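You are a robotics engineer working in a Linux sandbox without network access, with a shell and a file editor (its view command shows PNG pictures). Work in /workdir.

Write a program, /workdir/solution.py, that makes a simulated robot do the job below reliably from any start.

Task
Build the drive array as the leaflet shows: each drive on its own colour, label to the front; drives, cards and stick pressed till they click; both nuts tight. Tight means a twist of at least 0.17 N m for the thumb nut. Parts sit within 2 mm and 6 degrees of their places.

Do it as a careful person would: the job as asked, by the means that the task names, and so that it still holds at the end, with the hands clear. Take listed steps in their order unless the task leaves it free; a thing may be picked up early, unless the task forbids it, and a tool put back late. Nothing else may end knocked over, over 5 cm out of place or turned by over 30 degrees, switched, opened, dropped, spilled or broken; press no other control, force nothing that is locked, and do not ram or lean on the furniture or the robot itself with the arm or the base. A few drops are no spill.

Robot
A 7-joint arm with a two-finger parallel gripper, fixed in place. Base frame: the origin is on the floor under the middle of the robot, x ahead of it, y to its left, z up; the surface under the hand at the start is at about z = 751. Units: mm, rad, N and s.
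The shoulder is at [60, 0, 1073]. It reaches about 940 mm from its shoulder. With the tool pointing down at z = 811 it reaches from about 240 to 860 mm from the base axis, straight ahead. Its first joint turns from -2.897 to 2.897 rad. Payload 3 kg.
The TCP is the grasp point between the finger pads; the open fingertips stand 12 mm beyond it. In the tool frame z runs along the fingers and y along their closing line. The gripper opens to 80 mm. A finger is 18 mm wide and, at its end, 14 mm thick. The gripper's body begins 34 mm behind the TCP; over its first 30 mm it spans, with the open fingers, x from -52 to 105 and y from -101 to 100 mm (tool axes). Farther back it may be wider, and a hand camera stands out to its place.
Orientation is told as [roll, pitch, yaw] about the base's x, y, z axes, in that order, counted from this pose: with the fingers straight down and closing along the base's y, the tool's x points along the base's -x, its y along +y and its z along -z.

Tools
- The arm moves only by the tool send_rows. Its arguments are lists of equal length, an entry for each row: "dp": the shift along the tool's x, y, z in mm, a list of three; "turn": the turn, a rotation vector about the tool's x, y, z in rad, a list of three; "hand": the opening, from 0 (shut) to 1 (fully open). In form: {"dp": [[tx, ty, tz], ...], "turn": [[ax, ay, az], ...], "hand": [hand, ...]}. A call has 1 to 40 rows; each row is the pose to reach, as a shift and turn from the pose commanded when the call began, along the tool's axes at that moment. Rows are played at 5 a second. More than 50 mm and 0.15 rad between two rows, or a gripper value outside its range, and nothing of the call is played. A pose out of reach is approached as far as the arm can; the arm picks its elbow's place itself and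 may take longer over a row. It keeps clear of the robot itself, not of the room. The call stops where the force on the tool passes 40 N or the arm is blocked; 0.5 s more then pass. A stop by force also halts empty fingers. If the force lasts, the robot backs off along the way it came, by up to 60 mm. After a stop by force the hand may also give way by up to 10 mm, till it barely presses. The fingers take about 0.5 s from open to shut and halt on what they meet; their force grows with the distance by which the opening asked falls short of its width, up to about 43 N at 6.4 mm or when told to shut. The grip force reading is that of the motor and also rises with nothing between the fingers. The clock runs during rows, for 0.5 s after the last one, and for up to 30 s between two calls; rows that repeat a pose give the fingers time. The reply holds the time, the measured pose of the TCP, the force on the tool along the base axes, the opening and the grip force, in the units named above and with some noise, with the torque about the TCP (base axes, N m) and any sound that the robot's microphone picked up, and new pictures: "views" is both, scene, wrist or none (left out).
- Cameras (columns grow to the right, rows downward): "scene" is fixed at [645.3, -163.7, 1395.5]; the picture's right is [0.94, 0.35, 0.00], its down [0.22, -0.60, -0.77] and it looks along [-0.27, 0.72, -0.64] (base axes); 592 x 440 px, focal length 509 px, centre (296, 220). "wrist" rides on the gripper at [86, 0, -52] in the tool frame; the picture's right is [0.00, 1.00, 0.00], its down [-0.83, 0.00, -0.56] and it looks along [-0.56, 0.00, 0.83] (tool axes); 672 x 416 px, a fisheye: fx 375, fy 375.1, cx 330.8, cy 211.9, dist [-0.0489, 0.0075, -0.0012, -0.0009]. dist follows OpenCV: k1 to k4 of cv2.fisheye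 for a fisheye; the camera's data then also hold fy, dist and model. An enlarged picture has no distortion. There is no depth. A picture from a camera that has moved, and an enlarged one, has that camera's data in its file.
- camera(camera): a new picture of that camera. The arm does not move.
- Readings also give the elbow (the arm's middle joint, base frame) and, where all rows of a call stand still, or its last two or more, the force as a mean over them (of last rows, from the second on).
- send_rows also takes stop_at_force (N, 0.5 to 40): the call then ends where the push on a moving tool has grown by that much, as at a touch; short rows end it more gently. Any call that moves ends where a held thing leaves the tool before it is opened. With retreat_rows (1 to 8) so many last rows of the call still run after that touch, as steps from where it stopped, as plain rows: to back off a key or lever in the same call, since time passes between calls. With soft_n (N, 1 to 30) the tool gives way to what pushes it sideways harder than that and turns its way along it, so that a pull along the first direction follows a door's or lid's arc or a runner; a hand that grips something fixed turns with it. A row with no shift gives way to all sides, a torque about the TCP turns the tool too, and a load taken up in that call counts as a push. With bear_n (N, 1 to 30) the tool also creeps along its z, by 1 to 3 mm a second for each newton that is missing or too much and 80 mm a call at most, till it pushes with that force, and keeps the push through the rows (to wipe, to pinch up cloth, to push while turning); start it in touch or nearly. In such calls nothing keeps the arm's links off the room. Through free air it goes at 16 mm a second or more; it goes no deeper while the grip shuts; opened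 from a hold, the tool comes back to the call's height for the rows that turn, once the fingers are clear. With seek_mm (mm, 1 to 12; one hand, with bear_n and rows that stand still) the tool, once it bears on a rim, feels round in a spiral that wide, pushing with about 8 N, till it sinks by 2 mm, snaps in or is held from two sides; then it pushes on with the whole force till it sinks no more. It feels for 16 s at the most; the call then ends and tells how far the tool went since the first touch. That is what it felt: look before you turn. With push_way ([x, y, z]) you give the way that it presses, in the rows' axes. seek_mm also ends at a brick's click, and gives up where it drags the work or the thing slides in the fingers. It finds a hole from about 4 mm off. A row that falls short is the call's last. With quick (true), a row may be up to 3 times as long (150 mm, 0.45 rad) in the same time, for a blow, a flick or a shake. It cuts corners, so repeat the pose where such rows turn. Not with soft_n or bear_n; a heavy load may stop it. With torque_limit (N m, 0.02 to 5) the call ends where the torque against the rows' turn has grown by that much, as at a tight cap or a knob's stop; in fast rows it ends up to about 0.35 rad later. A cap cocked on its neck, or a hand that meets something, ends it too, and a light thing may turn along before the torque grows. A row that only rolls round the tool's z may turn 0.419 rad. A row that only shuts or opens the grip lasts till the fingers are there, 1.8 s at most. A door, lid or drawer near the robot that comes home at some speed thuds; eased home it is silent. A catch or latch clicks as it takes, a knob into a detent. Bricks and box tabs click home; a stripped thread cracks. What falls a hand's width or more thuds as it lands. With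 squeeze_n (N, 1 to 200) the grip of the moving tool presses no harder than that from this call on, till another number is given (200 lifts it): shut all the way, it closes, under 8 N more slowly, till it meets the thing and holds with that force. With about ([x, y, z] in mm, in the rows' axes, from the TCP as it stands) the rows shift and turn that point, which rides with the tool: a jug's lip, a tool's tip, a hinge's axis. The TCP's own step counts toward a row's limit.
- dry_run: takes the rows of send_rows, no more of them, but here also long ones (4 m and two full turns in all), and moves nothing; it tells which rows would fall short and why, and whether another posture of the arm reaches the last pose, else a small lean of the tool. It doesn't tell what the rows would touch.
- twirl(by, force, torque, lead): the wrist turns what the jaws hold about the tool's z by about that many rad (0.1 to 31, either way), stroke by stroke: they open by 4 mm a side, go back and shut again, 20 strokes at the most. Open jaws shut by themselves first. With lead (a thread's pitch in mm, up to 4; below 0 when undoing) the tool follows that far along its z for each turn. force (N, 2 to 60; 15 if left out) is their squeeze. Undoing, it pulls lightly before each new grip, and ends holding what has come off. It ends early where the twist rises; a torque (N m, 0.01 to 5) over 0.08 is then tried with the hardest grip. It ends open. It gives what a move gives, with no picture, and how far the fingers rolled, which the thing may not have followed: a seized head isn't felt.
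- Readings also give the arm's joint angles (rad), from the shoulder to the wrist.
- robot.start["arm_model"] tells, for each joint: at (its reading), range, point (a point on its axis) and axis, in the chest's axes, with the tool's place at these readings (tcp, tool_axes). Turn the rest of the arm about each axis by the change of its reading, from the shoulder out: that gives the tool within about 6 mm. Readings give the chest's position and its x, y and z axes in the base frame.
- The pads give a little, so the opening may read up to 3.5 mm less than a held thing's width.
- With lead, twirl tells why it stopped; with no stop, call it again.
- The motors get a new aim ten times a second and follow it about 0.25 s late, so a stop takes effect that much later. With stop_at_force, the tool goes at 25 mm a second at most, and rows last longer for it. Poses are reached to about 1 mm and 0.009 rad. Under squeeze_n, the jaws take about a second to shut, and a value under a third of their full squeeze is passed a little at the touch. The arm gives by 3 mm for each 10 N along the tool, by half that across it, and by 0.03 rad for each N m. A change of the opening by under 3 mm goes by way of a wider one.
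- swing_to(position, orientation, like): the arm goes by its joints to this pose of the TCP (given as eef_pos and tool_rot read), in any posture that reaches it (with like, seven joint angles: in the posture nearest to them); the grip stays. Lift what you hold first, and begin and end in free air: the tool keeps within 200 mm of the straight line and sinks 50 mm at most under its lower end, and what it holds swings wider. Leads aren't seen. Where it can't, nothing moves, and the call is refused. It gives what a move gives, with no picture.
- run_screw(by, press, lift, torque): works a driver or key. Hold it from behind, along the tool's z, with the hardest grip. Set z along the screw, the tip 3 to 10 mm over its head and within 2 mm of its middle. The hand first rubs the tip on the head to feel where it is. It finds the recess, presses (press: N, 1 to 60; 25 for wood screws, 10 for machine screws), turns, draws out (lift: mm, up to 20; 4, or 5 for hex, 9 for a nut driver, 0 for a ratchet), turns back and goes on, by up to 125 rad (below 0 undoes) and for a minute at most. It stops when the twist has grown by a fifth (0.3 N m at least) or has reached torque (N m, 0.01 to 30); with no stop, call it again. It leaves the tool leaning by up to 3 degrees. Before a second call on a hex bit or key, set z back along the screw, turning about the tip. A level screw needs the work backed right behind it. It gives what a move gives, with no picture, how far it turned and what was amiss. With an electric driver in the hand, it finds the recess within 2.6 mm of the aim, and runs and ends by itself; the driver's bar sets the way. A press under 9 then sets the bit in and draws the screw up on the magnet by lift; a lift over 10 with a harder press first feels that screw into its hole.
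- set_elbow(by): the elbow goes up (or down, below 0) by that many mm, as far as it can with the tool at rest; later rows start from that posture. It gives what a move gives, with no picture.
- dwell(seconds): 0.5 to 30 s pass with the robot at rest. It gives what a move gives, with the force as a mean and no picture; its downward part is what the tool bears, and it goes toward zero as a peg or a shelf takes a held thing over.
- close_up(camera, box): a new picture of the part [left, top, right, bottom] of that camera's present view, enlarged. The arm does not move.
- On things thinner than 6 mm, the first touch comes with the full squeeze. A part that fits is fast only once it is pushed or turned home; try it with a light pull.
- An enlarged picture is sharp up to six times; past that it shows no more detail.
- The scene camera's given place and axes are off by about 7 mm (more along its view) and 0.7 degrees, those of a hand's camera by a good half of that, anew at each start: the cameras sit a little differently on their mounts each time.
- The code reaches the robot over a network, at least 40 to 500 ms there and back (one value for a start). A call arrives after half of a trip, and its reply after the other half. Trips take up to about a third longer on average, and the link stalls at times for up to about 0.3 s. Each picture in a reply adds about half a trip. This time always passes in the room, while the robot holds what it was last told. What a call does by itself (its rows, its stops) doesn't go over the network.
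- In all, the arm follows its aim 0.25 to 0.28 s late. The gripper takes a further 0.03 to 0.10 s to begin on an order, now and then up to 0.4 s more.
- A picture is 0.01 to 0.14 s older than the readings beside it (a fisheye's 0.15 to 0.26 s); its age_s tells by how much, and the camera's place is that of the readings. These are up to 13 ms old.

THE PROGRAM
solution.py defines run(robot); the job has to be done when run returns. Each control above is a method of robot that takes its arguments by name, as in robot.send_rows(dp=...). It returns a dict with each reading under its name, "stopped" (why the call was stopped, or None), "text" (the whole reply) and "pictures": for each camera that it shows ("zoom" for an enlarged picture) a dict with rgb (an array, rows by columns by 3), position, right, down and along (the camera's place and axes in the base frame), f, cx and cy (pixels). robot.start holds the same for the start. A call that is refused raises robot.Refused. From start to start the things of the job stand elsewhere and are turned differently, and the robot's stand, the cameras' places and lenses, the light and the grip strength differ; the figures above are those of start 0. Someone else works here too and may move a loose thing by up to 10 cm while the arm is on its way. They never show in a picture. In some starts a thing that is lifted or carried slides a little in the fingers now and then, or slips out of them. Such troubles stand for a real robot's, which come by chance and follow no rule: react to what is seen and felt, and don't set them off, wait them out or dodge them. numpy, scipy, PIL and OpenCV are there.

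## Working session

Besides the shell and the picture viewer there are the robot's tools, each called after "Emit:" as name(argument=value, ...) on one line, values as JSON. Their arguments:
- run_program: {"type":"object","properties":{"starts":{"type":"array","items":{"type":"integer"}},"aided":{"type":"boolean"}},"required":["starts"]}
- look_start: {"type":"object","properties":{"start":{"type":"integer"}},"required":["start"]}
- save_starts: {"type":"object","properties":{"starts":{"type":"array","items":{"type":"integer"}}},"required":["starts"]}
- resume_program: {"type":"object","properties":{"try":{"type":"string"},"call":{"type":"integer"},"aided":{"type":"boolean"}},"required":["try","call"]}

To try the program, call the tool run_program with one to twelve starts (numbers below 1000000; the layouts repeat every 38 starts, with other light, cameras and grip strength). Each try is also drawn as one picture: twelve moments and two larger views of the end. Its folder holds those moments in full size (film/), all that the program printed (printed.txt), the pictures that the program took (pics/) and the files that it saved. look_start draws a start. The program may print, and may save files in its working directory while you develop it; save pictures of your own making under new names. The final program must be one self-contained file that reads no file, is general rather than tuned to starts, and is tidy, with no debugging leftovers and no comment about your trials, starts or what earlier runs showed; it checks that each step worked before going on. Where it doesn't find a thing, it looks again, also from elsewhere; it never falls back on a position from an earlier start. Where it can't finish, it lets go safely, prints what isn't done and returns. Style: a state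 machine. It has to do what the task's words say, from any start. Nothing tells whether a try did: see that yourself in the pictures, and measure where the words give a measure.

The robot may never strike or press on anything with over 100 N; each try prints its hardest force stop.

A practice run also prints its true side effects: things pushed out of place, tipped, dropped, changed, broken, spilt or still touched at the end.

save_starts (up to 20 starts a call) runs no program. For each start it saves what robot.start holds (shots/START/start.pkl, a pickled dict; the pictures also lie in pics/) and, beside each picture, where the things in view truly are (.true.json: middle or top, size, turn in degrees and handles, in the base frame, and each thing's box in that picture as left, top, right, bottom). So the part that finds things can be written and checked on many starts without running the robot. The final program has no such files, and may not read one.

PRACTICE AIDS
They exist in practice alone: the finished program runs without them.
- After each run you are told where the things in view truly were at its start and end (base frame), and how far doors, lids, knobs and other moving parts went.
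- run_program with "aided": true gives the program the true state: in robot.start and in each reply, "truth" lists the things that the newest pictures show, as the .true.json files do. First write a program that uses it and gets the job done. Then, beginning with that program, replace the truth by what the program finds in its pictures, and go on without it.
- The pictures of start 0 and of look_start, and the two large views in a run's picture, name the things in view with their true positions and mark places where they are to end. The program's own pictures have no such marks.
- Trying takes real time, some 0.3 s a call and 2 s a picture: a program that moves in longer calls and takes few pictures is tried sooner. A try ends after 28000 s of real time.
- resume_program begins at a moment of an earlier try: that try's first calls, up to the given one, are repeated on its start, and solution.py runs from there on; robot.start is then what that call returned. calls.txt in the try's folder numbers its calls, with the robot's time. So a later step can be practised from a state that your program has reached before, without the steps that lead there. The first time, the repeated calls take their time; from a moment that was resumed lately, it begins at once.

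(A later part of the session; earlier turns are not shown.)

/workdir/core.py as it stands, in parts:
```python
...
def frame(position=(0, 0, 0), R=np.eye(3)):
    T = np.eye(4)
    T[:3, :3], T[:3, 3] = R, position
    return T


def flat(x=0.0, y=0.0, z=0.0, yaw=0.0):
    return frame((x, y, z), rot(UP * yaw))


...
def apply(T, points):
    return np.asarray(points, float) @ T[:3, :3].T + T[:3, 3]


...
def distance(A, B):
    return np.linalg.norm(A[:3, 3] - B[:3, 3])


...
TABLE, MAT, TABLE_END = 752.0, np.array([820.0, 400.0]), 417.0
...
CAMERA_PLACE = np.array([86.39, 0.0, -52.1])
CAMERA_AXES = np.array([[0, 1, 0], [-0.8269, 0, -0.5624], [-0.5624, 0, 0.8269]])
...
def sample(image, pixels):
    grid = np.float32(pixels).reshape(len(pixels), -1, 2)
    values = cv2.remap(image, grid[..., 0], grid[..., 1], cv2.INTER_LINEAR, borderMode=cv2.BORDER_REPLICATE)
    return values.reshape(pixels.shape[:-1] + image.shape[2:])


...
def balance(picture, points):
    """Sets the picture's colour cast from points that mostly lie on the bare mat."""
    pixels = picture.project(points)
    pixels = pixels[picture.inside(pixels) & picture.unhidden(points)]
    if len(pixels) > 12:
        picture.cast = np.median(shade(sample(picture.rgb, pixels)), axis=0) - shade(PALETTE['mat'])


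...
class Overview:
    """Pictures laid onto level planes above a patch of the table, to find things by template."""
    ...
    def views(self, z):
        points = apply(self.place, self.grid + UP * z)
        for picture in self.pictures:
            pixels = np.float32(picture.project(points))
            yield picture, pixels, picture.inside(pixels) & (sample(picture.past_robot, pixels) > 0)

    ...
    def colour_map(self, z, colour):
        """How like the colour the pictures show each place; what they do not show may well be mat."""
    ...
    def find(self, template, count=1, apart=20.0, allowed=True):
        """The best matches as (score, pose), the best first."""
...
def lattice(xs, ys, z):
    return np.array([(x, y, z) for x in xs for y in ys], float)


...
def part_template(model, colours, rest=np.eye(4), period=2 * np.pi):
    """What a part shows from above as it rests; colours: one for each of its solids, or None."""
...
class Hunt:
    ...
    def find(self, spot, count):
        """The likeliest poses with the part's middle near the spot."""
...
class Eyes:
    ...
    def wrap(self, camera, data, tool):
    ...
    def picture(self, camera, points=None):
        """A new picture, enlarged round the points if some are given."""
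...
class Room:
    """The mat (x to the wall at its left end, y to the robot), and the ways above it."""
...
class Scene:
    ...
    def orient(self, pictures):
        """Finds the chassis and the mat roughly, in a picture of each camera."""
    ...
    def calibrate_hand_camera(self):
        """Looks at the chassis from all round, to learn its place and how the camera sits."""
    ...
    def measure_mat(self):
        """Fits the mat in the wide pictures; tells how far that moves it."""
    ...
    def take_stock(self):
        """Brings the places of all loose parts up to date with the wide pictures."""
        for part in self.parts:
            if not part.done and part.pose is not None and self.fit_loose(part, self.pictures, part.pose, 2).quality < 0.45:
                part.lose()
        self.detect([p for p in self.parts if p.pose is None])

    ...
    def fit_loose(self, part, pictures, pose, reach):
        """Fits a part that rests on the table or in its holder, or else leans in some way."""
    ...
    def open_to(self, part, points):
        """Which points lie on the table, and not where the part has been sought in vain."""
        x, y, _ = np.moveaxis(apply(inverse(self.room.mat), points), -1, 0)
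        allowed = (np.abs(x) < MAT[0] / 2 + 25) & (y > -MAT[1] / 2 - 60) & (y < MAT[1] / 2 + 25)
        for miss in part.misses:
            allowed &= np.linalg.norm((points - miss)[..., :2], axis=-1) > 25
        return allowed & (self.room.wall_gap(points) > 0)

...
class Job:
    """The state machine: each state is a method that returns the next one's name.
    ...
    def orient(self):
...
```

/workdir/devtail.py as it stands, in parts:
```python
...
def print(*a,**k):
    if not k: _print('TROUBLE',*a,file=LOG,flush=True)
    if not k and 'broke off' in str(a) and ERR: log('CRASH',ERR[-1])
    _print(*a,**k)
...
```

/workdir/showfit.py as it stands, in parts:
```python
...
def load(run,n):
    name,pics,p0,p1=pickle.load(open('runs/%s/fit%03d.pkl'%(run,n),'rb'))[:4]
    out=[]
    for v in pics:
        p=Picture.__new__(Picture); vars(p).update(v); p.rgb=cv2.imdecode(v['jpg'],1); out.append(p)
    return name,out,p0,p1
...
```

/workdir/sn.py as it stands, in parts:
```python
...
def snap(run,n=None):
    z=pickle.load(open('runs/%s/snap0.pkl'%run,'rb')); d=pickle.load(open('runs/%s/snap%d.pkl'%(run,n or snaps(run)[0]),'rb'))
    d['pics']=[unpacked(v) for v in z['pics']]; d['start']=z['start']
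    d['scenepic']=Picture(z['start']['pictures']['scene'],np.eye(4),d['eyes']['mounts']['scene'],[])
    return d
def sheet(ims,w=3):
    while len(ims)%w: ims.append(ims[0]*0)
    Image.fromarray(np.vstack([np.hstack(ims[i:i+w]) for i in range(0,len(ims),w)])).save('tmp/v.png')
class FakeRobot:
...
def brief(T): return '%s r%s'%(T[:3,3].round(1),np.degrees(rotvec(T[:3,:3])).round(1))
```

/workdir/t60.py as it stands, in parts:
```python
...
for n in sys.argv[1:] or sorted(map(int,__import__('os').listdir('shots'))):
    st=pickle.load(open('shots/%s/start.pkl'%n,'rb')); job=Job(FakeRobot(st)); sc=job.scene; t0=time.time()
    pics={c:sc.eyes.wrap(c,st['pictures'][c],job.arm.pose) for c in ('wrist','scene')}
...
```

```bash
cd /workdir; sed -n 1,400p runs/044_start308/calls.txt | cut -c1-60 | awk '{printf "%s | ", $0} NR%4==0{print ""}' | head -100; cat runs/044_start308/pics/020_wrist.json; cat src/40_arm.py | sed -n 185,230p
```

```text
1 1.0 s send_rows | 2 1.0 s camera | 3 1.1 s camera | 4 3.8 s swing_to | 
5 4.7 s send_rows | 6 4.8 s close_up | 7 7.2 s swing_to | 8 8.1 s send_rows | 
9 8.2 s close_up | 10 10.4 s swing_to | 11 11.4 s send_rows | 12 11.4 s close_up | 
13 14.2 s swing_to | 14 15.2 s send_rows | 15 15.2 s close_up | 16 17.8 s swing_to | 
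17 18.8 s send_rows | 18 18.8 s close_up | 19 21.4 s swing_to | 20 22.4 s send_rows | 
21 22.4 s close_up | 22 25.1 s swing_to | 23 26.0 s send_rows | 24 26.1 s close_up | 
25 28.7 s swing_to | 26 29.6 s send_rows | 27 29.7 s close_up | 28 32.8 s swing_to | 
29 34.5 s send_rows | 30 34.6 s camera | 31 38.4 s send_rows | 32 39.9 s swing_to | 
33 45.0 s swing_to | 34 46.0 s send_rows | 35 46.0 s camera | 36 48.5 s swing_to | 
37 49.4 s send_rows | 38 49.5 s camera | 39 51.9 s swing_to | 40 52.8 s send_rows | 
41 52.9 s camera | 42 55.4 s swing_to | 43 56.4 s send_rows | 44 56.4 s camera | 
45 58.3 s swing_to | 46 59.3 s send_rows | 47 59.3 s camera | 48 60.7 s swing_to | 
49 61.7 s send_rows | 50 61.7 s camera | 51 93.9 s swing_to | 52 94.8 s send_rows | 
53 94.9 s camera | 54 96.7 s swing_to | 55 97.6 s send_rows | 56 97.7 s camera | 
57 100.3 s swing_to | 58 101.3 s send_rows | 59 101.3 s camera | 60 105.2 s swing_to | 
61 106.1 s send_rows | 62 106.2 s camera | 63 107.9 s swing_to | 64 108.9 s send_rows | 
65 108.9 s camera | 66 110.8 s swing_to | 67 111.8 s send_rows | 68 111.8 s camera | 
69 113.2 s swing_to | 70 115.5 s swing_to | 71 117.2 s send_rows | 72 117.3 s camera | 
73 127.6 s swing_to | 74 128.6 s send_rows | 75 128.6 s camera | 76 130.4 s swing_to | 
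77 131.4 s send_rows | 78 131.4 s camera | 79 133.9 s swing_to | 80 134.9 s send_rows | 
81 134.9 s camera | 82 137.1 s swing_to | 83 138.1 s send_rows | 84 138.1 s camera | 
85 141.8 s swing_to | 86 142.8 s send_rows | 87 142.8 s camera | 88 144.2 s swing_to | 
89 145.2 s send_rows | 90 145.2 s camera | 91 147.7 s swing_to | 92 148.6 s send_rows | 
93 148.7 s camera | 94 162.0 s swing_to | 95 162.9 s send_rows | 96 163.0 s close_up | 
97 164.0 s close_up | 98 164.2 s close_up | 99 165.2 s camera | 100 175.6 s swing_to | 
101 176.6 s send_rows | 102 176.6 s close_up | 103 183.3 s swing_to | 104 188.4 s send_rows | 
105 189.3 s send_rows | 106 189.4 s close_up | 107 190.7 s send_rows | 108 192.8 s send_rows | 
109 194.0 s send_rows | 110 194.9 s send_rows | 111 196.1 s send_rows | 112 197.1 s send_rows | 
113 198.4 s send_rows | 114 200.0 s send_rows | 115 202.1 s send_rows | 116 202.2 s close_up | 
117 202.2 s close_up | 118 209.8 s send_rows | 119 216.7 s swing_to | 120 217.6 s send_rows | 
121 217.7 s close_up | 122 217.8 s close_up | 123 224.3 s swing_to | 124 230.6 s send_rows | 
125 231.6 s send_rows | 126 231.6 s close_up | 127 233.0 s send_rows | 128 233.9 s send_rows | 
129 234.7 s send_rows | 130 236.9 s send_rows | 131 238.0 s send_rows | 132 239.6 s send_rows | 
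133 242.0 s send_rows | 134 247.3 s send_rows | 135 248.5 s send_rows | 136 248.5 s close_up | 
137 248.6 s close_up | 138 252.8 s swing_to | 139 253.8 s send_rows | 140 253.8 s close_up | 
141 258.1 s swing_to | 142 262.9 s send_rows | 143 263.9 s send_rows | 144 263.9 s close_up | 
145 265.7 s send_rows | 146 267.9 s send_rows | 147 269.0 s send_rows | 148 270.0 s send_rows | 
149 271.5 s send_rows | 150 272.7 s send_rows | 151 274.0 s send_rows | 152 275.6 s send_rows | 
153 277.7 s send_rows | 154 277.8 s close_up | 155 277.9 s close_up | 156 285.9 s send_rows | 
157 287.5 s send_rows | 158 290.2 s swing_to | 159 291.5 s send_rows | 160 291.6 s camera | 
161 293.3 s swing_to | 162 294.2 s send_rows | 163 294.3 s camera | 164 296.9 s swing_to | 
165 297.9 s send_rows | 166 297.9 s camera | 167 300.6 s swing_to | 168 301.5 s send_rows | 
169 301.6 s camera | 170 303.9 s swing_to | 171 304.8 s send_rows | 172 304.9 s camera | 
173 308.6 s swing_to | 174 309.6 s send_rows | 175 309.6 s camera | 176 311.2 s swing_to | 
177 312.2 s send_rows | 178 312.2 s camera | 179 330.1 s swing_to | 180 331.1 s send_rows | 
181 331.1 s close_up | 182 336.5 s swing_to | 183 337.5 s send_rows | 184 337.5 s close_up | 
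185 341.2 s swing_to | 186 342.2 s send_rows | 187 342.2 s close_up | 188 361.6 s swing_to | 
189 362.5 s send_rows | 190 362.6 s close_up | 191 366.5 s swing_to | 192 367.9 s swing_to | 
193 373.7 s send_rows | 194 374.7 s send_rows | 195 374.7 s close_up | 196 376.3 s send_rows | 
197 378.5 s send_rows | 198 379.6 s send_rows | 199 380.6 s send_rows | 200 381.8 s send_rows | 
201 382.7 s send_rows | 202 384.1 s send_rows | 203 385.6 s send_rows | 204 387.8 s send_rows | 
205 387.8 s close_up | 206 387.9 s close_up | 207 395.6 s send_rows | 208 397.7 s swing_to | 
209 399.4 s swing_to | 210 400.4 s send_rows | 211 400.4 s close_up | 212 400.5 s close_up | 
213 406.1 s swing_to | 214 412.9 s send_rows | 215 414.2 s send_rows | 216 415.2 s send_rows | 
217 417.3 s send_rows | 218 418.7 s send_rows | 219 421.6 s send_rows | 220 427.2 s send_rows | 
221 428.9 s swing_to | 222 430.6 s swing_to | 223 431.8 s send_rows | 224 431.8 s close_up | 
225 435.4 s swing_to | 226 436.4 s send_rows | 227 436.4 s close_up | 228 443.1 s swing_to | 
229 444.1 s send_rows | 230 444.1 s close_up | 231 456.3 s swing_to | 232 457.3 s send_rows | 
233 457.3 s close_up | 234 461.6 s swing_to | 235 466.5 s send_rows | 236 467.5 s send_rows | 
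237 467.5 s close_up | 238 469.0 s send_rows | 239 471.2 s send_rows | 240 472.4 s send_rows | 
241 473.3 s send_rows | 242 474.9 s send_rows | 243 475.8 s send_rows | 244 477.2 s send_rows | 
245 478.7 s send_rows | 246 480.9 s send_rows | 247 480.9 s close_up | 248 481.0 s close_up | 
249 489.4 s send_rows | 250 495.7 s swing_to | 251 496.7 s send_rows | 252 496.7 s close_up | 
253 496.8 s close_up | 254 502.9 s swing_to | 255 509.1 s send_rows | 256 510.1 s send_rows | 
257 510.1 s close_up | 258 511.5 s send_rows | 259 512.5 s send_rows | 260 513.4 s send_rows | 
261 516.2 s send_rows | 262 518.2 s send_rows | 263 519.4 s send_rows | 264 521.9 s send_rows | 
265 527.0 s send_rows | 266 528.7 s send_rows | 267 528.8 s close_up | 268 528.9 s close_up | 
269 538.4 s swing_to | 270 539.3 s send_rows | 271 539.4 s close_up | 272 543.3 s swing_to | 
273 547.1 s send_rows | 274 548.0 s send_rows | 275 548.1 s close_up | 276 549.8 s send_rows | 
277 551.9 s send_rows | 278 553.1 s send_rows | 279 554.0 s send_rows | 280 556.0 s send_rows | 
281 557.0 s send_rows | 282 558.3 s send_rows | 283 559.9 s send_rows | 284 562.0 s send_rows | 
285 562.1 s close_up | 286 562.2 s close_up | 287 569.8 s send_rows | 288 572.2 s swing_to | 
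289 573.1 s send_rows | 290 573.2 s close_up | 291 573.3 s close_up | 292 578.4 s swing_to | 
293 584.6 s send_rows | 294 585.5 s send_rows | 295 585.6 s close_up | 296 587.0 s send_rows | 
297 588.0 s send_rows | 298 588.7 s send_rows | 299 590.9 s send_rows | 300 591.8 s send_rows | 
301 609.0 s send_rows | 302 610.6 s send_rows | 303 613.4 s send_rows | 304 617.5 s send_rows | 
305 618.8 s send_rows | 306 618.9 s close_up | 307 618.9 s close_up | 308 623.1 s send_rows | 
309 626.5 s swing_to | 310 630.1 s send_rows | 311 631.1 s send_rows | 312 632.0 s send_rows | 
313 633.4 s send_rows | 314 634.3 s send_rows | 315 637.5 s send_rows | 316 638.4 s send_rows | 
317 642.9 s send_rows | 318 644.2 s send_rows | 319 644.4 s close_up | 320 644.5 s close_up | 
321 651.0 s swing_to | 322 652.0 s send_rows | 323 652.0 s close_up | 324 654.8 s swing_to | 
325 658.6 s send_rows | 326 659.6 s send_rows | 327 659.6 s close_up | 328 663.7 s send_rows | 
329 665.9 s swing_to | 330 666.9 s send_rows | 331 666.9 s camera | 332 668.6 s swing_to | 
333 669.5 s send_rows | 334 669.6 s camera | 335 672.1 s swing_to | 336 673.1 s send_rows | 
337 673.2 s camera | 338 675.5 s swing_to | 339 676.5 s send_rows | 340 676.5 s camera | 
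341 680.2 s swing_to | 342 681.2 s send_rows | 343 681.2 s camera | 344 682.6 s swing_to | 
345 683.6 s send_rows | 346 683.6 s camera | 347 685.8 s swing_to | 348 687.9 s swing_to | 
349 688.8 s send_rows | 350 688.9 s camera | 351 699.2 s swing_to | 352 700.9 s send_rows | 
353 700.9 s close_up | 354 704.7 s swing_to | 355 705.7 s send_rows | 356 705.7 s camera | 
357 707.5 s swing_to | 358 708.5 s send_rows | 359 708.6 s camera | 360 711.2 s swing_to | 
361 712.1 s send_rows | 362 712.2 s camera | 363 715.7 s swing_to | 364 716.7 s send_rows | 
365 716.7 s camera | 366 718.2 s swing_to | 367 719.1 s send_rows | 368 719.2 s camera | 
369 721.1 s swing_to | 370 722.0 s send_rows | 371 722.1 s camera | 372 723.8 s swing_to | 
373 724.8 s send_rows | 374 724.8 s camera | 375 733.6 s swing_to | 376 735.4 s send_rows | 
377 735.4 s close_up | 378 739.1 s swing_to | 379 740.0 s send_rows | 380 740.1 s camera | 
381 741.8 s swing_to | 382 742.8 s send_rows | 383 742.8 s camera | 384 745.4 s swing_to | 
385 746.4 s send_rows | 386 746.4 s camera | 387 748.9 s swing_to | 388 749.9 s send_rows | 
389 749.9 s camera | 390 753.6 s swing_to | 391 754.5 s send_rows | 392 754.6 s camera | 
393 756.1 s swing_to | 394 757.1 s send_rows | 395 757.1 s camera | 396 758.8 s swing_to | 
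397 759.7 s send_rows | 398 759.8 s camera | 399 768.5 s swing_to | 400 769.5 s send_rows | 

    def wrap(self, camera, data, tool):
        fingers = finger_solids(self.arm.opening)
        if camera == 'wrist':
            carrier, screens = tool, [(fingers + [Solid(44, 204, -100, -34)], tool)]
        else:
            shoulder, (joints, _, balls) = self.arm.chain.shoulder, self.arm.chain.solve(tool)
            elbow = shoulder + rot(UP * joints[0]) @ rot([0, joints[1], 0]) @ [Chain.KNEE, 0, Chain.UPPER]
            links = [(a, b, 60) for a, b in ((shoulder - UP * 330, shoulder), (shoulder, elbow), (elbow, balls[-1]))]
            spots = [(p, r) for a, b, r in links for p in np.linspace(a, b, 4)] + list(zip(balls, Chain.RADII))
            cubes = [Solid(1.7 * r, 1.7 * r, z - r, z + r, x, y) for (x, y, z), r in spots]
            carrier, screens = np.eye(4), [(fingers + BODY, tool), (cubes, np.eye(4))]
        picture = Picture(data, carrier, self.mounts[camera], screens)
        picture.cast = self.casts[camera]
        return picture

    def lens(self, camera, tool):
        """The camera as it would stand with the tool there; its picture is of no use."""
        data = dict(self.first[camera])
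        if camera == 'wrist':
            data.update(zip(('right', 'down', 'along'), CAMERA_AXES @ tool[:3, :3].T), position=apply(tool, CAMERA_PLACE))
        return self.wrap(camera, data, tool)

    def picture(self, camera, points=None):
        """A new picture, enlarged round the points if some are given."""
        arm = self.arm
        if not arm.settled:
            arm.rest()
        if points is None:
            data = self.robot.camera(camera=camera)['pictures'][camera]
        else:
            lens = self.lens(camera, arm.pose)
            pixels = np.clip(lens.project(points), 0, lens.size)
            shape = np.ones(2) if camera == 'wrist' else lens.size / lens.size[0]
            half = shape * np.clip((np.ptp(pixels, axis=0) / shape).max() / 2, 50, 200)
            middle = np.clip((pixels.min(0) + pixels.max(0)) / 2, half, lens.size - half)
            box = [int(v) for v in np.r_[middle - half, middle + half]]
            data = self.robot.close_up(camera=camera, box=box)['pictures']['zoom']
        tool = arm.pose
        if camera == 'wrist':
            tool = shifted(arm.read, data['position'] - apply(arm.read, CAMERA_PLACE))
            arm.bias += 0.3 * (tool - arm.pose)[:3, 3]
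        return self.wrap(camera, data, tool)cat: runs/044_start308/pics/020_wrist.json: No such file or directory
```

```bash
cd /workdir; ls runs/044_start308 | head; ls runs/044_start308/pics | sed -n 1,60p | tr '\n' ' '; cat runs/044_start308/pics/010_wrist.json; sed -n 170,186p src/40_arm.py; ls runs | tr '\n' ' '; ls shots | head -50 | tr '\n' ' '; df -h /workdir | tail -1
```

```text
calls.txt
film
film.png
pics
printed.txt
solution.py
000_scene.json 000_scene.png 000_wrist.json 000_wrist.png 002_wrist.json 002_wrist.png 003_scene.json 003_scene.png 006_zoom.json 006_zoom.png 010_zoom.json 010_zoom.png 013_zoom.json 013_zoom.png 017_zoom.json 017_zoom.png 020_zoom.json 020_zoom.png 024_zoom.json 024_zoom.png 027_zoom.json 027_zoom.png 031_zoom.json 031_zoom.png 035_wrist.json 035_wrist.png 042_wrist.json 042_wrist.png 045_wrist.json 045_wrist.png 049_wrist.json 049_wrist.png 052_wrist.json 052_wrist.png 056_wrist.json 056_wrist.png 059_wrist.json 059_wrist.png 063_wrist.json 063_wrist.png 066_wrist.json 066_wrist.png 070_wrist.json 070_wrist.png 074_wrist.json 074_wrist.png 077_wrist.json 077_wrist.png 081_wrist.json 081_wrist.png 085_wrist.json 085_wrist.png 089_wrist.json 089_wrist.png 092_wrist.json 092_wrist.png 096_wrist.json 096_wrist.png 099_wrist.json 099_wrist.png     def twirl(self, by, torque):
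        """Screws on what is between the fingers; tells why it stopped, if it did."""
        self.note(self.robot.twirl(by=by, force=45, torque=torque, lead=np.sign(by) * NUT_PITCH))
        self.grip = min(self.opening, 80.0)
        return self.stopped or ''


class Eyes:
    """The two cameras; mounts: how each of them truly sits (see Picture.correct)."""

    def __init__(self, arm):
        self.arm, self.robot = arm, arm.robot
        self.first = self.robot.start['pictures']
        self.mounts = {'wrist': np.zeros(6), 'scene': np.zeros(6)}
        self.casts = {'wrist': np.zeros(3, np.float32), 'scene': np.zeros(3, np.float32)}

    def wrap(self, camera, data, tool):
003_start0 004_start5 005_start5 006_start5 007_start0 008_start5 009_start5 010_start0 010_start14 010_start2 011_start0 012_start9 013_start9 014_start9 015_start9 016_start9 017_start9 018_start9 019_start9 020_start9 021_start9 022_start9 023_start9 024_start9 025_start16 025_start19 025_start21 025_start5 026_start21 026_start9 027_start16 027_start19 027_start21 027_start24 027_start28 027_start34 027_start35 027_start5 028_start30 029_start10 029_start16 029_start2 029_start21 029_start24 029_start30 029_start34 029_start7 030_start11 030_start13 030_start16 030_start2 030_start21 030_start24 030_start34 030_start5 031_start13 031_start2 031_start24 032_start13 032_start2 032_start24 033_start38 033_start39 033_start41 033_start42 033_start43 033_start44 033_start46 033_start49 033_start50 033_start52 034_start46 035_start53 035_start55 035_start56 035_start57 035_start58 035_start60 035_start61 035_start63 035_start64 035_start65 035_start66 035_start67 036_start69 036_start70 036_start71 036_start73 036_start74 036_start75 036_start76 036_start78 036_start79 036_start80 036_start83 036_start85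 037_start70 038_start70 039_start70 040_start69 040_start70 040_start71 040_start73 040_start74 040_start75 040_start76 040_start78 040_start79 040_start80 040_start83 040_start85 041_start69 042_start100 042_start105 042_start106 042_start110 042_start118 042_start86 042_start89 042_start90 042_start91 042_start92 042_start97 042_start99 044_start300 044_start301 044_start302 044_start303 044_start304 044_start305 044_start306 044_start307 044_start308 044_start309 044_start310 044_start311 0 1 10 100 11 12 120 121 122 123 124 125 126 127 128 129 13 130 131 132 133 134 135 138 14 15 16 17 176 18 19 2 20 21 214 22 23 24 25 26 27 28 29 3 30 31 32 33 34 35 /dev/vda        252G   13G   69G  16% /cat: runs/044_start308/pics/010_wrist.json: No such file or directory
```

```bash
cd /workdir; cat showfit.py; cat t52.py; sed -n 1,170p src/40_arm.py
```

```text
import sys,pickle
from core import *
from PIL import Image
def load(run,n):
    name,pics,p0,p1=pickle.load(open('runs/%s/fit%03d.pkl'%(run,n),'rb'))[:4]
    out=[]
    for v in pics:
        p=Picture.__new__(Picture); vars(p).update(v); p.rgb=cv2.imdecode(v['jpg'],1); out.append(p)
    return name,out,p0,p1
def overlay(p,model,poses,size=448):
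    im=np.uint8(255*(p.rgb/255.)**0.7).copy()
    for pose,col in zip(poses,[(0,255,255),(255,0,255),(255,255,0)]):
        pts,sp=model.seen_edges(apply(inverse(pose),p.eye))
        ok=p.unhidden(apply(pose,pts))
        for a,b in zip(p.project(apply(pose,pts-sp*.25))[ok],p.project(apply(pose,pts+sp*.25))[ok]):
            if np.abs(a).max()<5000 and np.abs(b).max()<5000: cv2.line(im,tuple(np.int32(a*16)),tuple(np.int32(b*16)),col,1,cv2.LINE_AA,4)
    s=size/max(im.shape[:2]); im=cv2.resize(im,None,fx=s,fy=s,interpolation=cv2.INTER_AREA)
    o=np.zeros((size,size,3),np.uint8); o[:im.shape[0],:im.shape[1]]=im; return o
if __name__=='__main__':
    ims=[]; args=sys.argv[2:]; size=448
    if args[-1].startswith('s'): size=int(args.pop()[1:])
    for a in args:
        name,pics,p0,p1=load(sys.argv[1],int(a))
        for p in pics: ims.append(overlay(p,MODELS[name],[p0,p1],size))
    w=min(len(ims),max(1,1350//size))
    while len(ims)%w: ims.append(ims[0]*0)
    Image.fromarray(np.vstack([np.hstack(ims[i:i+w]) for i in range(0,len(ims),w)])).save('tmp/v.png')
# top views of snapshots with the part in work
from sn import *
import sys
def top(job,size=448,span=330):
    sc=job.scene; part=job.part; pose=part.pose if part.pose is not None else part.last
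    back=inverse(sc.room.mat); c=apply(back@pose,part.model.middle); im=np.full((size,size,3),255,np.uint8); s=size/span
    def px(p): return np.int32(((p[:,:2]-c[:2])*[-s,s]+size/2)*16)
    cv2.polylines(im,[px(rounded(*MAT,0))],True,(200,180,120),1,cv2.LINE_AA,4)
    cv2.polylines(im,[px(np.array([[sc.room.wall,-400,0],[sc.room.wall,400,0.]]))],False,(0,0,0),2,cv2.LINE_AA,4)
    cv2.polylines(im,[px(apply(back@sc.room.leaflet,np.array([[-210,0,0],[210,0,0.]])))],False,(0,0,255),2,cv2.LINE_AA,4)
    sh=[(apply(back@T,so.vertices()),0) for m,T in sc.obstacles(part) for so in m.solids]
    sh=sorted(sh,key=lambda v:v[0][:,2].max())+[(apply(back@pose,so.vertices()),1) for so in part.model.solids]
    for v,k in sh:
        g=int(230-min(v[:,2].max(),150)*1.3); h=cv2.convexHull(px(v))
        cv2.fillConvexPoly(im,h,(255,80,80) if k else (g,g,g),cv2.LINE_AA,4); cv2.polylines(im,[h],True,(0,0,0),1,cv2.LINE_AA,4)
    sh=apply(back,sc.room.chain.shoulder); cv2.putText(im,'%s z%.0f r%.0f up%s'%(part.kind,c[2],np.linalg.norm((sh-c)[:2]),pose[2,:3].round(1)),(4,16),0,0.5,(0,100,0),1)
    cv2.rectangle(im,(0,0),(size-1,size-1),(0,0,0),1); return im
if __name__=='__main__':
    ims=[]
    for a in sys.argv[1:]:
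        run,n=a.split(':'); n=min(k for k in snaps(run) if k>=int(n)); ims.append(top(job_at(run,n))); print(run,n)
    sheet(ims)

# ----------------------------------------------------------------------------- the arm

Posture = namedtuple('Posture', 'joints slack balls')


class Chain:
    """The arm's joints, with the elbow at its top."""
    UPPER, FORE, KNEE, WRIST, HAND = 316.0, 384.0, 82.5, 88.0, 207.0
    RADII = np.array([46, 46, 52, 46, 58, 58, 45, 62, 62])
    BOUNDS = np.array([[-2.8, 2.8], [-1.6, 1.6], [0.78, 3.0], [-1.3, 1.3], [0.12, 3.0], [-3.55, 1.98]])

    def __init__(self, start):
        self.shoulder = np.add(start['chest position'], start['arm_model']['point'][0])

    def solve(self, tools):
        """For tool poses: joints 1, 2 and 4 to 7, how far they are from their bounds, balls on the arm."""
        z, tcp = tools[..., :3, 2], tools[..., :3, 3]
        hub = tcp - self.HAND * z - self.shoulder
        axis = unit(np.cross(UP, hub))
        a, b = np.hypot(self.UPPER, self.KNEE), np.hypot(self.FORE, self.KNEE)
        bend_a, bend_b = np.arctan2(self.KNEE, self.UPPER), np.arctan2(self.KNEE, self.FORE)
        for _ in range(10):
            wrist = hub - self.WRIST * unit(np.cross(z, axis))
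            out, d = unit(wrist * [1, 1, 0]), np.linalg.norm(wrist, axis=-1)
            q2 = (np.arccos(wrist[..., 2] / d) - bend_a
                  - np.arccos(np.clip((a * a + d * d - b * b) / (2 * a * d), -1, 1)))
            q4 = np.pi + bend_a + bend_b - np.arccos(np.clip((a * a + b * b - d * d) / (2 * a * b), -1, 1))
            fore = out * np.sin(q2 + q4)[..., None] + UP * np.cos(q2 + q4)[..., None]
            axis = unit(axis + 2 * unit(np.cross(fore, z)))

        def turn(u, v, about):
            return np.arctan2((np.cross(u, v) * about).sum(-1), (u * v).sum(-1))

        joints = np.stack([np.arctan2(out[..., 1], out[..., 0]), q2, q4, turn(np.cross(UP, out), axis, fore),
                           turn(fore, z, axis), wrapped(turn(axis, tools[..., :3, 1], z) + 0.785) - 0.785], -1)
        slack = np.minimum(joints - self.BOUNDS[:, 0], self.BOUNDS[:, 1] - joints).min(-1)
        wrist = wrist + self.shoulder
        balls = [tcp - k * z for k in (120, 160, 207, 235)]
        balls += [wrist - back * fore + side * axis for back, side in ((0, 0), (0, 75), (100, 85), (200, 30), (280, 0))]
        return Posture(joints, slack, np.stack(balls, -2))

    def tool(self, joints):
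        q1, q2, q4, q5, q6, q7 = joints
        upper = rot(UP * q1) @ rot([0, q2, 0])
        fore = upper @ rot([0, q4, 0])
        hand = fore @ rot(UP * q5) @ rot([0, q6, 0])
        tcp = upper @ [self.KNEE, 0, self.UPPER] + fore @ [-self.KNEE, 0, self.FORE] + hand @ [-self.WRIST, 0, self.HAND]
        return frame(self.shoulder + tcp, hand @ rot(UP * q7))

    def sweep(self, start, goal):
        """Tool poses on the way from one set of joints to another."""
        count = int(np.abs(goal - start).max() / 0.04) + 2
        return [self.tool(q) for q in np.linspace(start, goal, count)]


def between(A, B, share):
    turn = rot(share * rotvec(A[:3, :3].T @ B[:3, :3]))
    return frame(A[:3, 3] + share * (B[:3, 3] - A[:3, 3]), A[:3, :3] @ turn)


def line(A, B, step):
    count = int(np.ceil(max(distance(A, B) / step, angle_between(A, B) / 0.1, 1e-6)))
    return [between(A, B, (k + 1) / count) for k in range(count)]


class Trouble(Exception):
    """A step has not worked; args: why, and the state from which to try again."""


class Arm:
    """Keeps the commanded and the measured pose; a move tells whether it ran to its end."""
    SHUT = 0.3

    def __init__(self, robot):
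        self.robot, self.chain = robot, Chain(robot.start)
        self.bias, self.grip = np.zeros(3), 80.0
        self.holding = self.clicked = False
        self.note(robot.start)
        self.home = self.read

    def note(self, reply, aim=None):
        """Takes in the readings; after a stop the commanded pose is the measured one."""
        self.read = frame(reply['eef_pos'], Rotation.from_euler('xyz', reply['tool_rot']).as_matrix() @ TOOL_DOWN)
        self.opening, self.joints = reply['opening'], reply['joint angles']
        self.force = np.array(reply.get('mean force', reply['contact_force']), float)
        self.clicked |= any(sound in str(reply.get('heard')) for sound in ('snap', 'click'))
        self.stopped = reply['stopped'] or next((k for k in reply if k.startswith('out of reach')), None)
        self.aim = self.read if self.stopped or aim is None else aim
        self.settled = False
        if self.holding and (self.opening < self.SHUT or 'left the tool' in str(self.stopped)):
            self.holding = False
            raise Trouble('it has left the fingers', 'lost')
        return not self.stopped

    @property
    def pose(self):
        """The tool's pose as the hand camera's data have it."""
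        return shifted(self.read, self.bias)

    def rows(self, poses, **options):
        """Plays one row for each pose."""
        for first in range(0, len(poses), 40):
            aims = poses[first:first + 40]
            steps = [inverse(self.aim) @ T for T in aims]
            reply = self.robot.send_rows(dp=[T[:3, 3].tolist() for T in steps],
                                         turn=[rotvec(T[:3, :3]).tolist() for T in steps],
                                         hand=[self.grip / 80] * len(steps), **options)
            if not self.note(reply, aims[-1]):
                return False
        return True

    def rest(self, rows=2, **options):
        self.settled = self.rows([self.aim] * rows, **options)
        return self.settled

    def swing(self, goal):
        """Goes by the joints, and so keeps the elbow at its top."""
        like = np.insert(self.chain.solve(goal).joints, 2, 0.0)
        angles = Rotation.from_matrix(goal[:3, :3] @ TOOL_DOWN).as_euler('xyz')
        try:
            reply = self.robot.swing_to(position=goal[:3, 3].tolist(), orientation=angles.tolist(), like=like.tolist())
        except self.robot.Refused:
            joints = self.chain.solve(self.aim).joints, self.chain.solve(goal).joints
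            return self.rows(self.chain.sweep(*joints)[1:-1] + [goal])
        return self.note(reply, goal)

    def feel(self, goal, force, step=5):
        """Moves slowly to the goal, till it pushes with that force; a load that it sheds does not count."""
        start, way = self.aim, unit((goal - self.aim)[:3, 3])
        if self.rows(line(start, goal, step), stop_at_force=min(force + max(self.force @ way - 2, 0), 40)):
            return True
        if 'on the row' in self.stopped:
            self.aim = shifted(start, way * (way @ (self.read - start)[:3, 3]))
        return False

    def trimmed(self, target, point):
        """The aim that brings the tool to the target, most exactly at a point in its own axes.

        The arm takes its aim in steps of 1 mm and half a degree, so the trims are such steps too.
        """
        pose, notch = self.pose, np.radians(0.5)
        turn = rot(np.round(rotvec(target[:3, :3] @ pose[:3, :3].T) / notch * 0.85) * notch)
        miss = apply(target, point) - pose[:3, 3] - turn @ pose[:3, :3] @ point
        return frame(self.aim[:3, 3] + np.round(miss * [0.85, 0.85, 1]), turn @ self.aim[:3, :3])

    def lower(self, target, point, heights, force=5, way=UP):
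        """Comes down to these heights over the target and trims on the way, since joints at rest stick."""
        return all(self.feel(self.trimmed(shifted(target, h * way), point), force, 1 if h < 0 else 5) for h in heights)

    def unwind(self):
        """Draws up a little, and takes the joints away from their bounds."""
        bounds = self.chain.BOUNDS + [0.15, -0.15]
        eased = self.chain.tool(np.clip(self.chain.solve(self.aim).joints, *bounds.T))
        self.feel(raised(eased, max((self.aim - eased)[2, 3], 0) + 20), 8)

    def seek(self, force, width):
        """Feels round on a rim till what the hand holds or bears on sinks."""
        self.rows([self.aim] * 3, bear_n=force, seek_mm=width, push_way=(self.aim[:3, :3].T @ -UP).tolist())
        self.aim = self.read

        self.grip, self.holding = float(np.clip(opening, 0, 80)), False
        return self.rest(3)

    def weigh(self):
        self.rest(8)
        return -self.force[2]

    def twirl(self, by, torque):
```

```bash
cd /workdir; cat > rp.py <<'EOF'
# replay of a run's pictures
from sn import *
import json,os
def pics_of(run):
    fs=sorted(glob.glob('runs/%s/pics/*.json'%run),key=lambda f:(int(re.findall(r'/(\d+)_',f)[-1]),f))
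    return [f for f in fs if 'true' not in f]
def data_of(f):
    d=json.load(open(f)); d['rgb']=np.array(Image.open(f[:-5]+'.png').convert('RGB')); return d
START=pickle.load(open('shots/0/start.pkl','rb'))
def wrapped_pic(sc,f,camera):
    d=data_of(f)
    if camera=='wrist':
        ax=np.array([d[k] for k in('right','down','along')])
        if f.endswith('zoom.json'): R=sc.lastR
        else: R=ax.T@np.linalg.inv(CAMERA_AXES.T); u,_,v=np.linalg.svd(R); R=u@v
        tool=frame(np.array(d['position'])-R@CAMERA_PLACE,R)
    else: tool=sc.arm.home
    return sc.eyes.wrap(camera,d,tool)
EOF
python3 - <<'EOF'
import json,glob
for n in ('002_wrist','006_zoom','035_wrist'):
    print(open('/workdir/runs/044_start308/pics/%s.json'%n).read())
EOF
cat runs/044_start308/calls.txt | sed -n 1,3p; ls shots/0 shots/0/pics
```

```text
{"position": [83.0, 438.1, 1125.7], "right": [0.0004, 1.0, 0.001], "down": [0.8276, -0.0009, 0.5613], "along": [0.5613, 0.0006, -0.8276], "f": 375.0, "cx": 330.8, "cy": 211.9, "fy": 375.1, "dist": [-0.0489, 0.0075, -0.0012, -0.0009], "model": "fisheye", "age_s": 0.207}
{"position": [268.0, 536.5, 995.3], "right": [0.4982, 0.8671, 0.0007], "down": [0.7182, -0.4132, 0.5599], "along": [0.4857, -0.2784, -0.8285], "f": 605.8, "cx": 279.1, "cy": 437.9, "age_s": 0.187}
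{"position": [563.1, 225.6, 1072.2], "right": [0.4977, -0.8667, 0.0325], "down": [-0.8672, -0.4981, -0.003], "along": [0.0188, -0.0266, -0.9995], "f": 375.0, "cx": 330.8, "cy": 211.9, "fy": 375.1, "dist": [-0.0489, 0.0075, -0.0012, -0.0009], "model": "fisheye", "age_s": 0.181}
1 1.0 s send_rows
2 1.0 s camera
3 1.1 s camera
shots/0:
pics
start.pkl

shots/0/pics:
000_scene.json
000_scene.png
000_scene.true.json
000_wrist.json
000_wrist.png
000_wrist.true.json
```

Emit:
save_starts(starts=[300,301,302,303,304,305,306,307,308,309,310,311])

```text
shots/300: start.pkl, pics/000_scene.true.json, pics/000_wrist.true.json
shots/301: start.pkl, pics/000_scene.true.json, pics/000_wrist.true.json
shots/302: start.pkl, pics/000_scene.true.json, pics/000_wrist.true.json
shots/303: start.pkl, pics/000_scene.true.json, pics/000_wrist.true.json
shots/304: start.pkl, pics/000_scene.true.json, pics/000_wrist.true.json
shots/305: start.pkl, pics/000_scene.true.json, pics/000_wrist.true.json
shots/306: start.pkl, pics/000_scene.true.json, pics/000_wrist.true.json
shots/307: start.pkl, pics/000_scene.true.json, pics/000_wrist.true.json
shots/308: start.pkl, pics/000_scene.true.json, pics/000_wrist.true.json
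shots/309: start.pkl, pics/000_scene.true.json, pics/000_wrist.true.json
shots/310: start.pkl, pics/000_scene.true.json, pics/000_wrist.true.json
shots/311: start.pkl, pics/000_scene.true.json, pics/000_wrist.true.json
```

```bash
cd /workdir; cat > rp.py <<'EOF'
# replay of a run's pictures
from sn import *
import json,os
def pics_of(run):
    fs=sorted(glob.glob('runs/%s/pics/*.json'%run),key=lambda f:(int(re.findall(r'/(\d+)_',f)[-1]),f))
    return [f for f in fs if 'true' not in f and '/000_' not in f]
def data_of(f):
    d=json.load(open(f)); d['rgb']=np.array(Image.open(f[:-5]+'.png').convert('RGB')); return d
def pic(sc,f):
    d=data_of(f); camera='scene' if np.linalg.norm(np.subtract(d['position'],sc.eyes.first['scene']['position']))<1 else 'wrist'
    if camera=='wrist':
        ax=np.array([d[k] for k in('right','down','along')])
        R=ax.T@np.linalg.inv(CAMERA_AXES.T); u,_,v=np.linalg.svd(R); R=u@v
        tool=frame(np.array(d['position'])-R@CAMERA_PLACE,R)
    else: tool=sc.arm.home
    return sc.eyes.wrap(camera,d,tool)
def sweeps_of(run):
    fs=pics_of(run); out=[]; cur=[]
    for f in fs[10:]:
        if f.endswith('wrist.json'):
            cur.append(f)
            if len(cur)==7: out.append(cur); cur=[]
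        else: cur=[]
    return out
def wide(sc,fs):
    out=[]
    for f in fs:
        p=pic(sc,f); balance(p,apply(sc.room.mat,lattice(range(-380,381,20),range(-170,171,20),0))); sc.eyes.casts['wrist']=p.cast; out.append(p)
    return out
def scene_of(run):
    n=run.split('start')[1]; cache='tmp/rp_%s.pkl'%run
    if os.path.exists('shots/%s/start.pkl'%n): start=pickle.load(open('shots/%s/start.pkl'%n,'rb'))
    else: start=pickle.load(open('runs/%s/snap0.pkl'%run,'rb'))['start']
    job=Job(FakeRobot(start)); sc=job.scene
    if os.path.exists(cache):
        sc.chassis,mat,sc.eyes.mounts,sc.eyes.casts=pickle.load(open(cache,'rb')); sc.room=Room(job.arm.chain,mat); return job
    it=iter(pics_of(run)); sc.look_from=lambda *a:None; sc.eyes.picture=lambda *a:pic(sc,next(it))
    assert sc.orient({c:sc.eyes.picture(c) for c in('wrist','scene')}) and sc.calibrate_hand_camera()
    sc.pictures=wide(sc,sweeps_of(run)[0]); sc.measure_mat()
    pickle.dump((sc.chassis,sc.room.mat,sc.eyes.mounts,sc.eyes.casts),open(cache,'wb'))
    return job
def truth_of(n):
    out={}
    for c in('scene','wrist'):
        t=json.load(open('shots/%s/pics/000_%s.true.json'%(n,c))); t=t.get('things',t) if isinstance(t,dict) else t
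        for v in t: out[v['name']]=v
    return out
def top_view(sc,z=0,step=1.0,size=MAT+160):
    view=Overview(sc.pictures,sc.room.mat,size,step); tot=0; cnt=1e-3
    for p,px,seen in view.views(z):
        w=seen/(1e-3+np.linalg.norm(px-p.centre,axis=-1)**4+1e7)*1e9
        tot=tot+w[...,None]*sample(p.rgb,px); cnt=cnt+w
    return np.uint8(tot/cnt[...,None])[:,::-1]
EOF
cat > t80.py <<'EOF'
from rp import *
import time
run=sys.argv[1]; job=scene_of(run); sc=job.scene; tr=truth_of(run.split('start')[1])
print({k:(v['centre'],v['yaw']) for k,v in tr.items() if 'filter' in k})
for fs in sweeps_of(run)[:int(sys.argv[2])]:
    sc.pictures=wide(sc,fs); t=time.time(); sc.take_stock()
    print(fs[0][-14:],'%.0fs'%(time.time()-t),[(p.name,None if p.pose is None else brief(p.pose)) for p in sc.parts if p.pose is None or p.kind=='filter'])
sheet([cv2.resize(p.rgb,None,fx=.66,fy=.66) for p in sc.pictures])
EOF
python3 t80.py 044_start308 3
```

```text
{'white dust filter': ([600.0, 233.0, 788.0], -61.0)}
035_wrist.json 27s [('dust filter', None)]
063_wrist.json 3s [('dust filter', None)]
089_wrist.json 3s [('dust filter', '[600.6 501.8 758.3] r[   0.5    1.6 -136.7]')]
```

View /workdir/tmp/v.png

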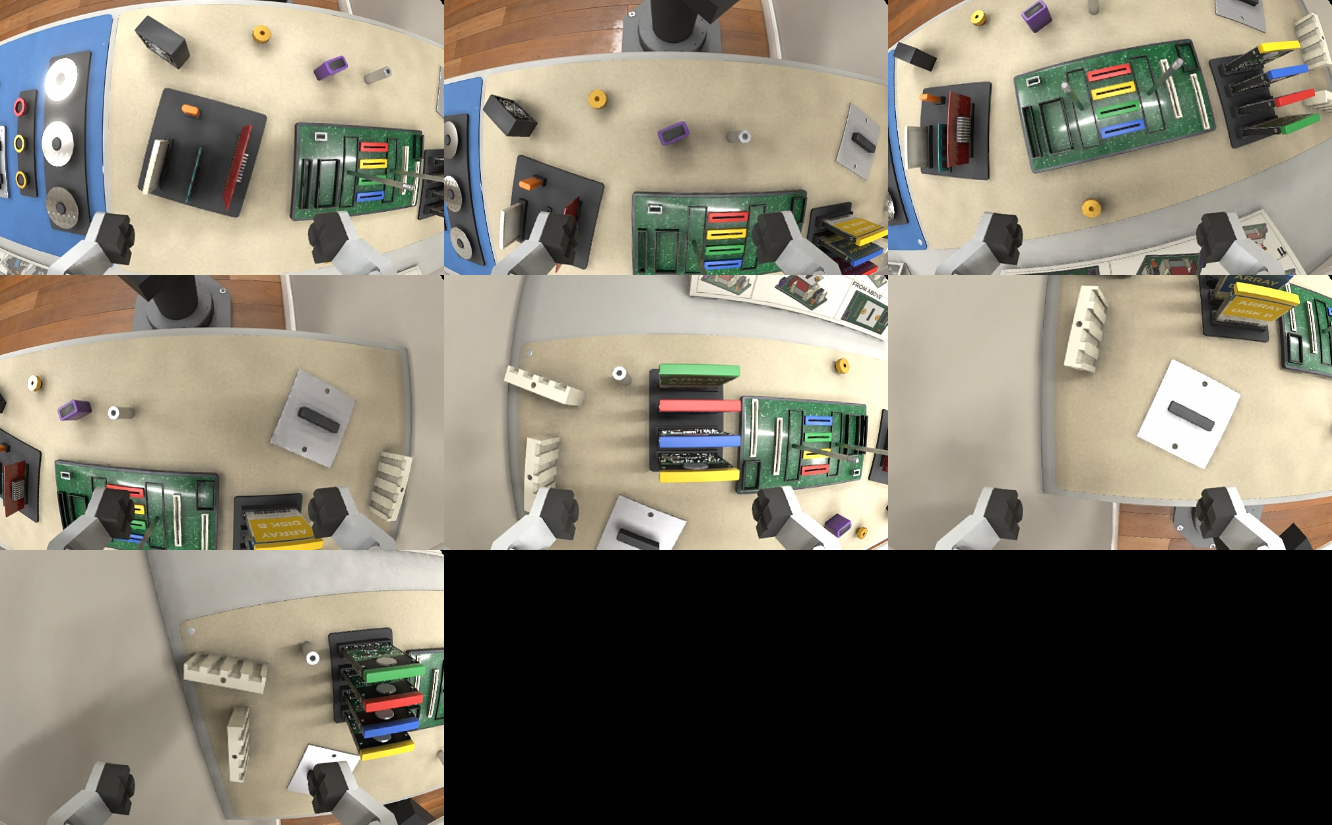

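```bash
cd /workdir; cat > t81.py <<'EOF'
from rp import *
import time
for run in sys.argv[1:]:
  job=scene_of(run); sc=job.scene; tr=truth_of(run.split('start')[1]); v=tr['white dust filter']
  part=next(p for p in sc.parts if p.kind=='filter'); T=flat(*v['centre'][:2],sc.room.table+6,np.radians(v['yaw']))
  for fs in sweeps_of(run)[:3 if '308' in run else 1]:
    sc.pictures=wide(sc,fs)
    view=Overview(sc.pictures,sc.room.mat,MAT+120,1.6); rest=flat(z=6); points=apply(sc.room.mat,view.grid)
    tp=part_template(part.model,part.colours,rest,np.pi)
    print(run,fs[0][-14:],'true fit',max([round(sc.fit_loose(part,sc.pictures,T@flat(yaw=y),3).quality,2) for y in(0,np.pi/2)]),[ (float(view.colour_map(z,'white')[np.unravel_index(np.linalg.norm(points-T[:3,3],axis=-1).argmin(),points.shape[:2])].round(2))) for z in(64,)],end=' ')
    for score,spot in view.find(tp,6,allowed=sc.open_to(part,points)):
        f=sc.fit_loose(part,sc.pictures,spot@rest,3); print('[%.3f q%.2f d%.0f]'%(score,f.quality,distance(f.pose,T)),end=' ')
    print()
EOF
python3 t81.py 044_start308 044_start300 044_start301 044_start302 044_start303 044_start304 044_start305 044_start306 044_start307 044_start309 044_start310 044_start311
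```

```text
044_start308 035_wrist.json true fit 0.8 [0.44999998807907104] [0.283 q0.30 d225] [0.279 q0.32 d235] [0.263 q0.39 d224] [0.244 q0.37 d220] [0.233 q0.33 d238] [0.233 q0.58 d240] 
044_start308 063_wrist.json true fit 0.96 [0.5699999928474426] [0.356 q0.40 d256] [0.324 q0.38 d244] [0.318 q0.39 d275] [0.307 q0.24 d218] [0.258 q0.96 d1] [0.255 q0.44 d291] 
044_start308 089_wrist.json true fit 0.95 [0.5600000023841858] [0.343 q0.53 d269] [0.318 q0.52 d284] [0.312 q0.50 d255] [0.288 q0.51 d302] [0.271 q0.95 d1] [0.267 q0.21 d217] 
044_start300 036_wrist.json true fit 0.93 [0.25999999046325684] [0.281 q0.30 d289] [0.279 q0.25 d282] [0.254 q0.32 d327] [0.245 q0.31 d337] [0.244 q0.34 d317] [0.242 q0.34 d394] 
044_start301 039_wrist.json true fit 0.86 [0.28999999165534973] [0.283 q0.86 d0] [0.265 q0.25 d222] [0.258 q0.29 d228] [0.239 q0.26 d643] [0.238 q0.36 d440] [0.234 q0.41 d256] 
044_start302 039_wrist.json true fit 0.88 [0.699999988079071] [0.367 q0.88 d1] [0.255 q0.54 d19] [0.247 q0.26 d401] [0.242 q0.37 d459] [0.240 q0.36 d442] [0.238 q0.43 d175] 
044_start303 036_wrist.json true fit 0.93 [0.6299999952316284] [0.309 q0.92 d2] [0.237 q0.25 d261] [0.226 q0.33 d278] [0.223 q0.36 d270] [0.212 q0.26 d673] [0.204 q0.22 d700] 
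044_start304 035_wrist.json true fit 0.91 [0.6899999976158142] [0.334 q0.91 d1] [0.256 q0.54 d19] [0.240 q0.27 d290] [0.236 q0.57 d468] [0.235 q0.40 d339] [0.234 q0.30 d396] 
044_start305 041_wrist.json true fit 0.95 [0.5099999904632568] [0.341 q0.48 d241] [0.316 q0.51 d265] [0.299 q0.46 d228] [0.254 q0.94 d1] [0.253 q0.31 d270] [0.236 q0.56 d279] 
044_start306 036_wrist.json true fit 0.97 [0.699999988079071] [0.296 q0.97 d1] [0.243 q0.38 d672] [0.238 q0.31 d652] [0.236 q0.29 d400] [0.235 q0.22 d278] [0.231 q0.23 d283] 
044_start307 036_wrist.json true fit 0.9 [0.7799999713897705] [0.344 q0.91 d2] [0.277 q0.29 d293] [0.261 q0.30 d285] [0.256 q0.52 d324] [0.253 q0.33 d306] [0.250 q0.58 d445] 
044_start309 041_wrist.json true fit 0.88 [0.699999988079071] [0.265 q0.23 d324] [0.263 q0.23 d318] [0.244 q0.25 d315] [0.242 q0.25 d320] [0.241 q0.88 d1] [0.235 q0.25 d323] 
044_start310 038_wrist.json true fit 0.87 [0.6700000166893005] [0.304 q0.87 d3] [0.249 q0.59 d18] [0.240 q0.23 d299] [0.229 q0.28 d298] [0.225 q0.27 d307] [0.219 q0.43 d598] 
044_start311 039_wrist.json true fit 0.94 [0.5899999737739563] [0.325 q0.94 d1] [0.223 q0.23 d264] [0.223 q0.24 d254] [0.215 q0.39 d469] [0.211 q0.36 d365] [0.205 q0.48 d24] 
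```

```bash
cd /workdir; cat >> rp.py <<'EOF'
def stocked(run):
    job=scene_of(run); sc=job.scene; cache='tmp/rp2_%s.pkl'%run
    if os.path.exists(cache):
        for p,v in zip(sc.parts,pickle.load(open(cache,'rb'))): vars(p).update(v)
    else:
        sc.pictures=wide(sc,sweeps_of(run)[0]); sc.take_stock()
        pickle.dump([{k:v for k,v in vars(p).items() if k in('pose','holder','facing')} for p in sc.parts],open(cache,'wb'))
    return job
EOF
cat > t82.py <<'EOF'
from rp import *
ims=[]
for run in sys.argv[1:]:
    job=stocked(run); sc=job.scene; sw=sweeps_of(run); print(run,len(sw),[f[0][-14:] for f in sw])
    sc.pictures=wide(sc,sw[-1]); ims.append(top_view(sc,8,1.4))
sheet(ims,2)
EOF
python3 t82.py 044_start301 044_start304 044_start300 044_start308
```

```text
044_start301 14 ['039_wrist.json', '144_wrist.json', '471_wrist.json', '503_wrist.json', '534_wrist.json', '565_wrist.json', '597_wrist.json', '628_wrist.json', '659_wrist.json', '693_wrist.json', '724_wrist.json', '754_wrist.json', '786_wrist.json', '817_wrist.json']
044_start304 11 ['035_wrist.json', '256_wrist.json', '289_wrist.json', '322_wrist.json', '354_wrist.json', '387_wrist.json', '418_wrist.json', '449_wrist.json', '483_wrist.json', '515_wrist.json', '549_wrist.json']
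044_start300 4 ['036_wrist.json', '062_wrist.json', '087_wrist.json', '263_wrist.json']
044_start308 16 ['035_wrist.json', '063_wrist.json', '089_wrist.json', '186_wrist.json', '370_wrist.json', '396_wrist.json', '421_wrist.json', '446_wrist.json', '477_wrist.json', '502_wrist.json', '532_wrist.json', '558_wrist.json', '582_wrist.json', '607_wrist.json', '633_wrist.json', '657_wrist.json']
```

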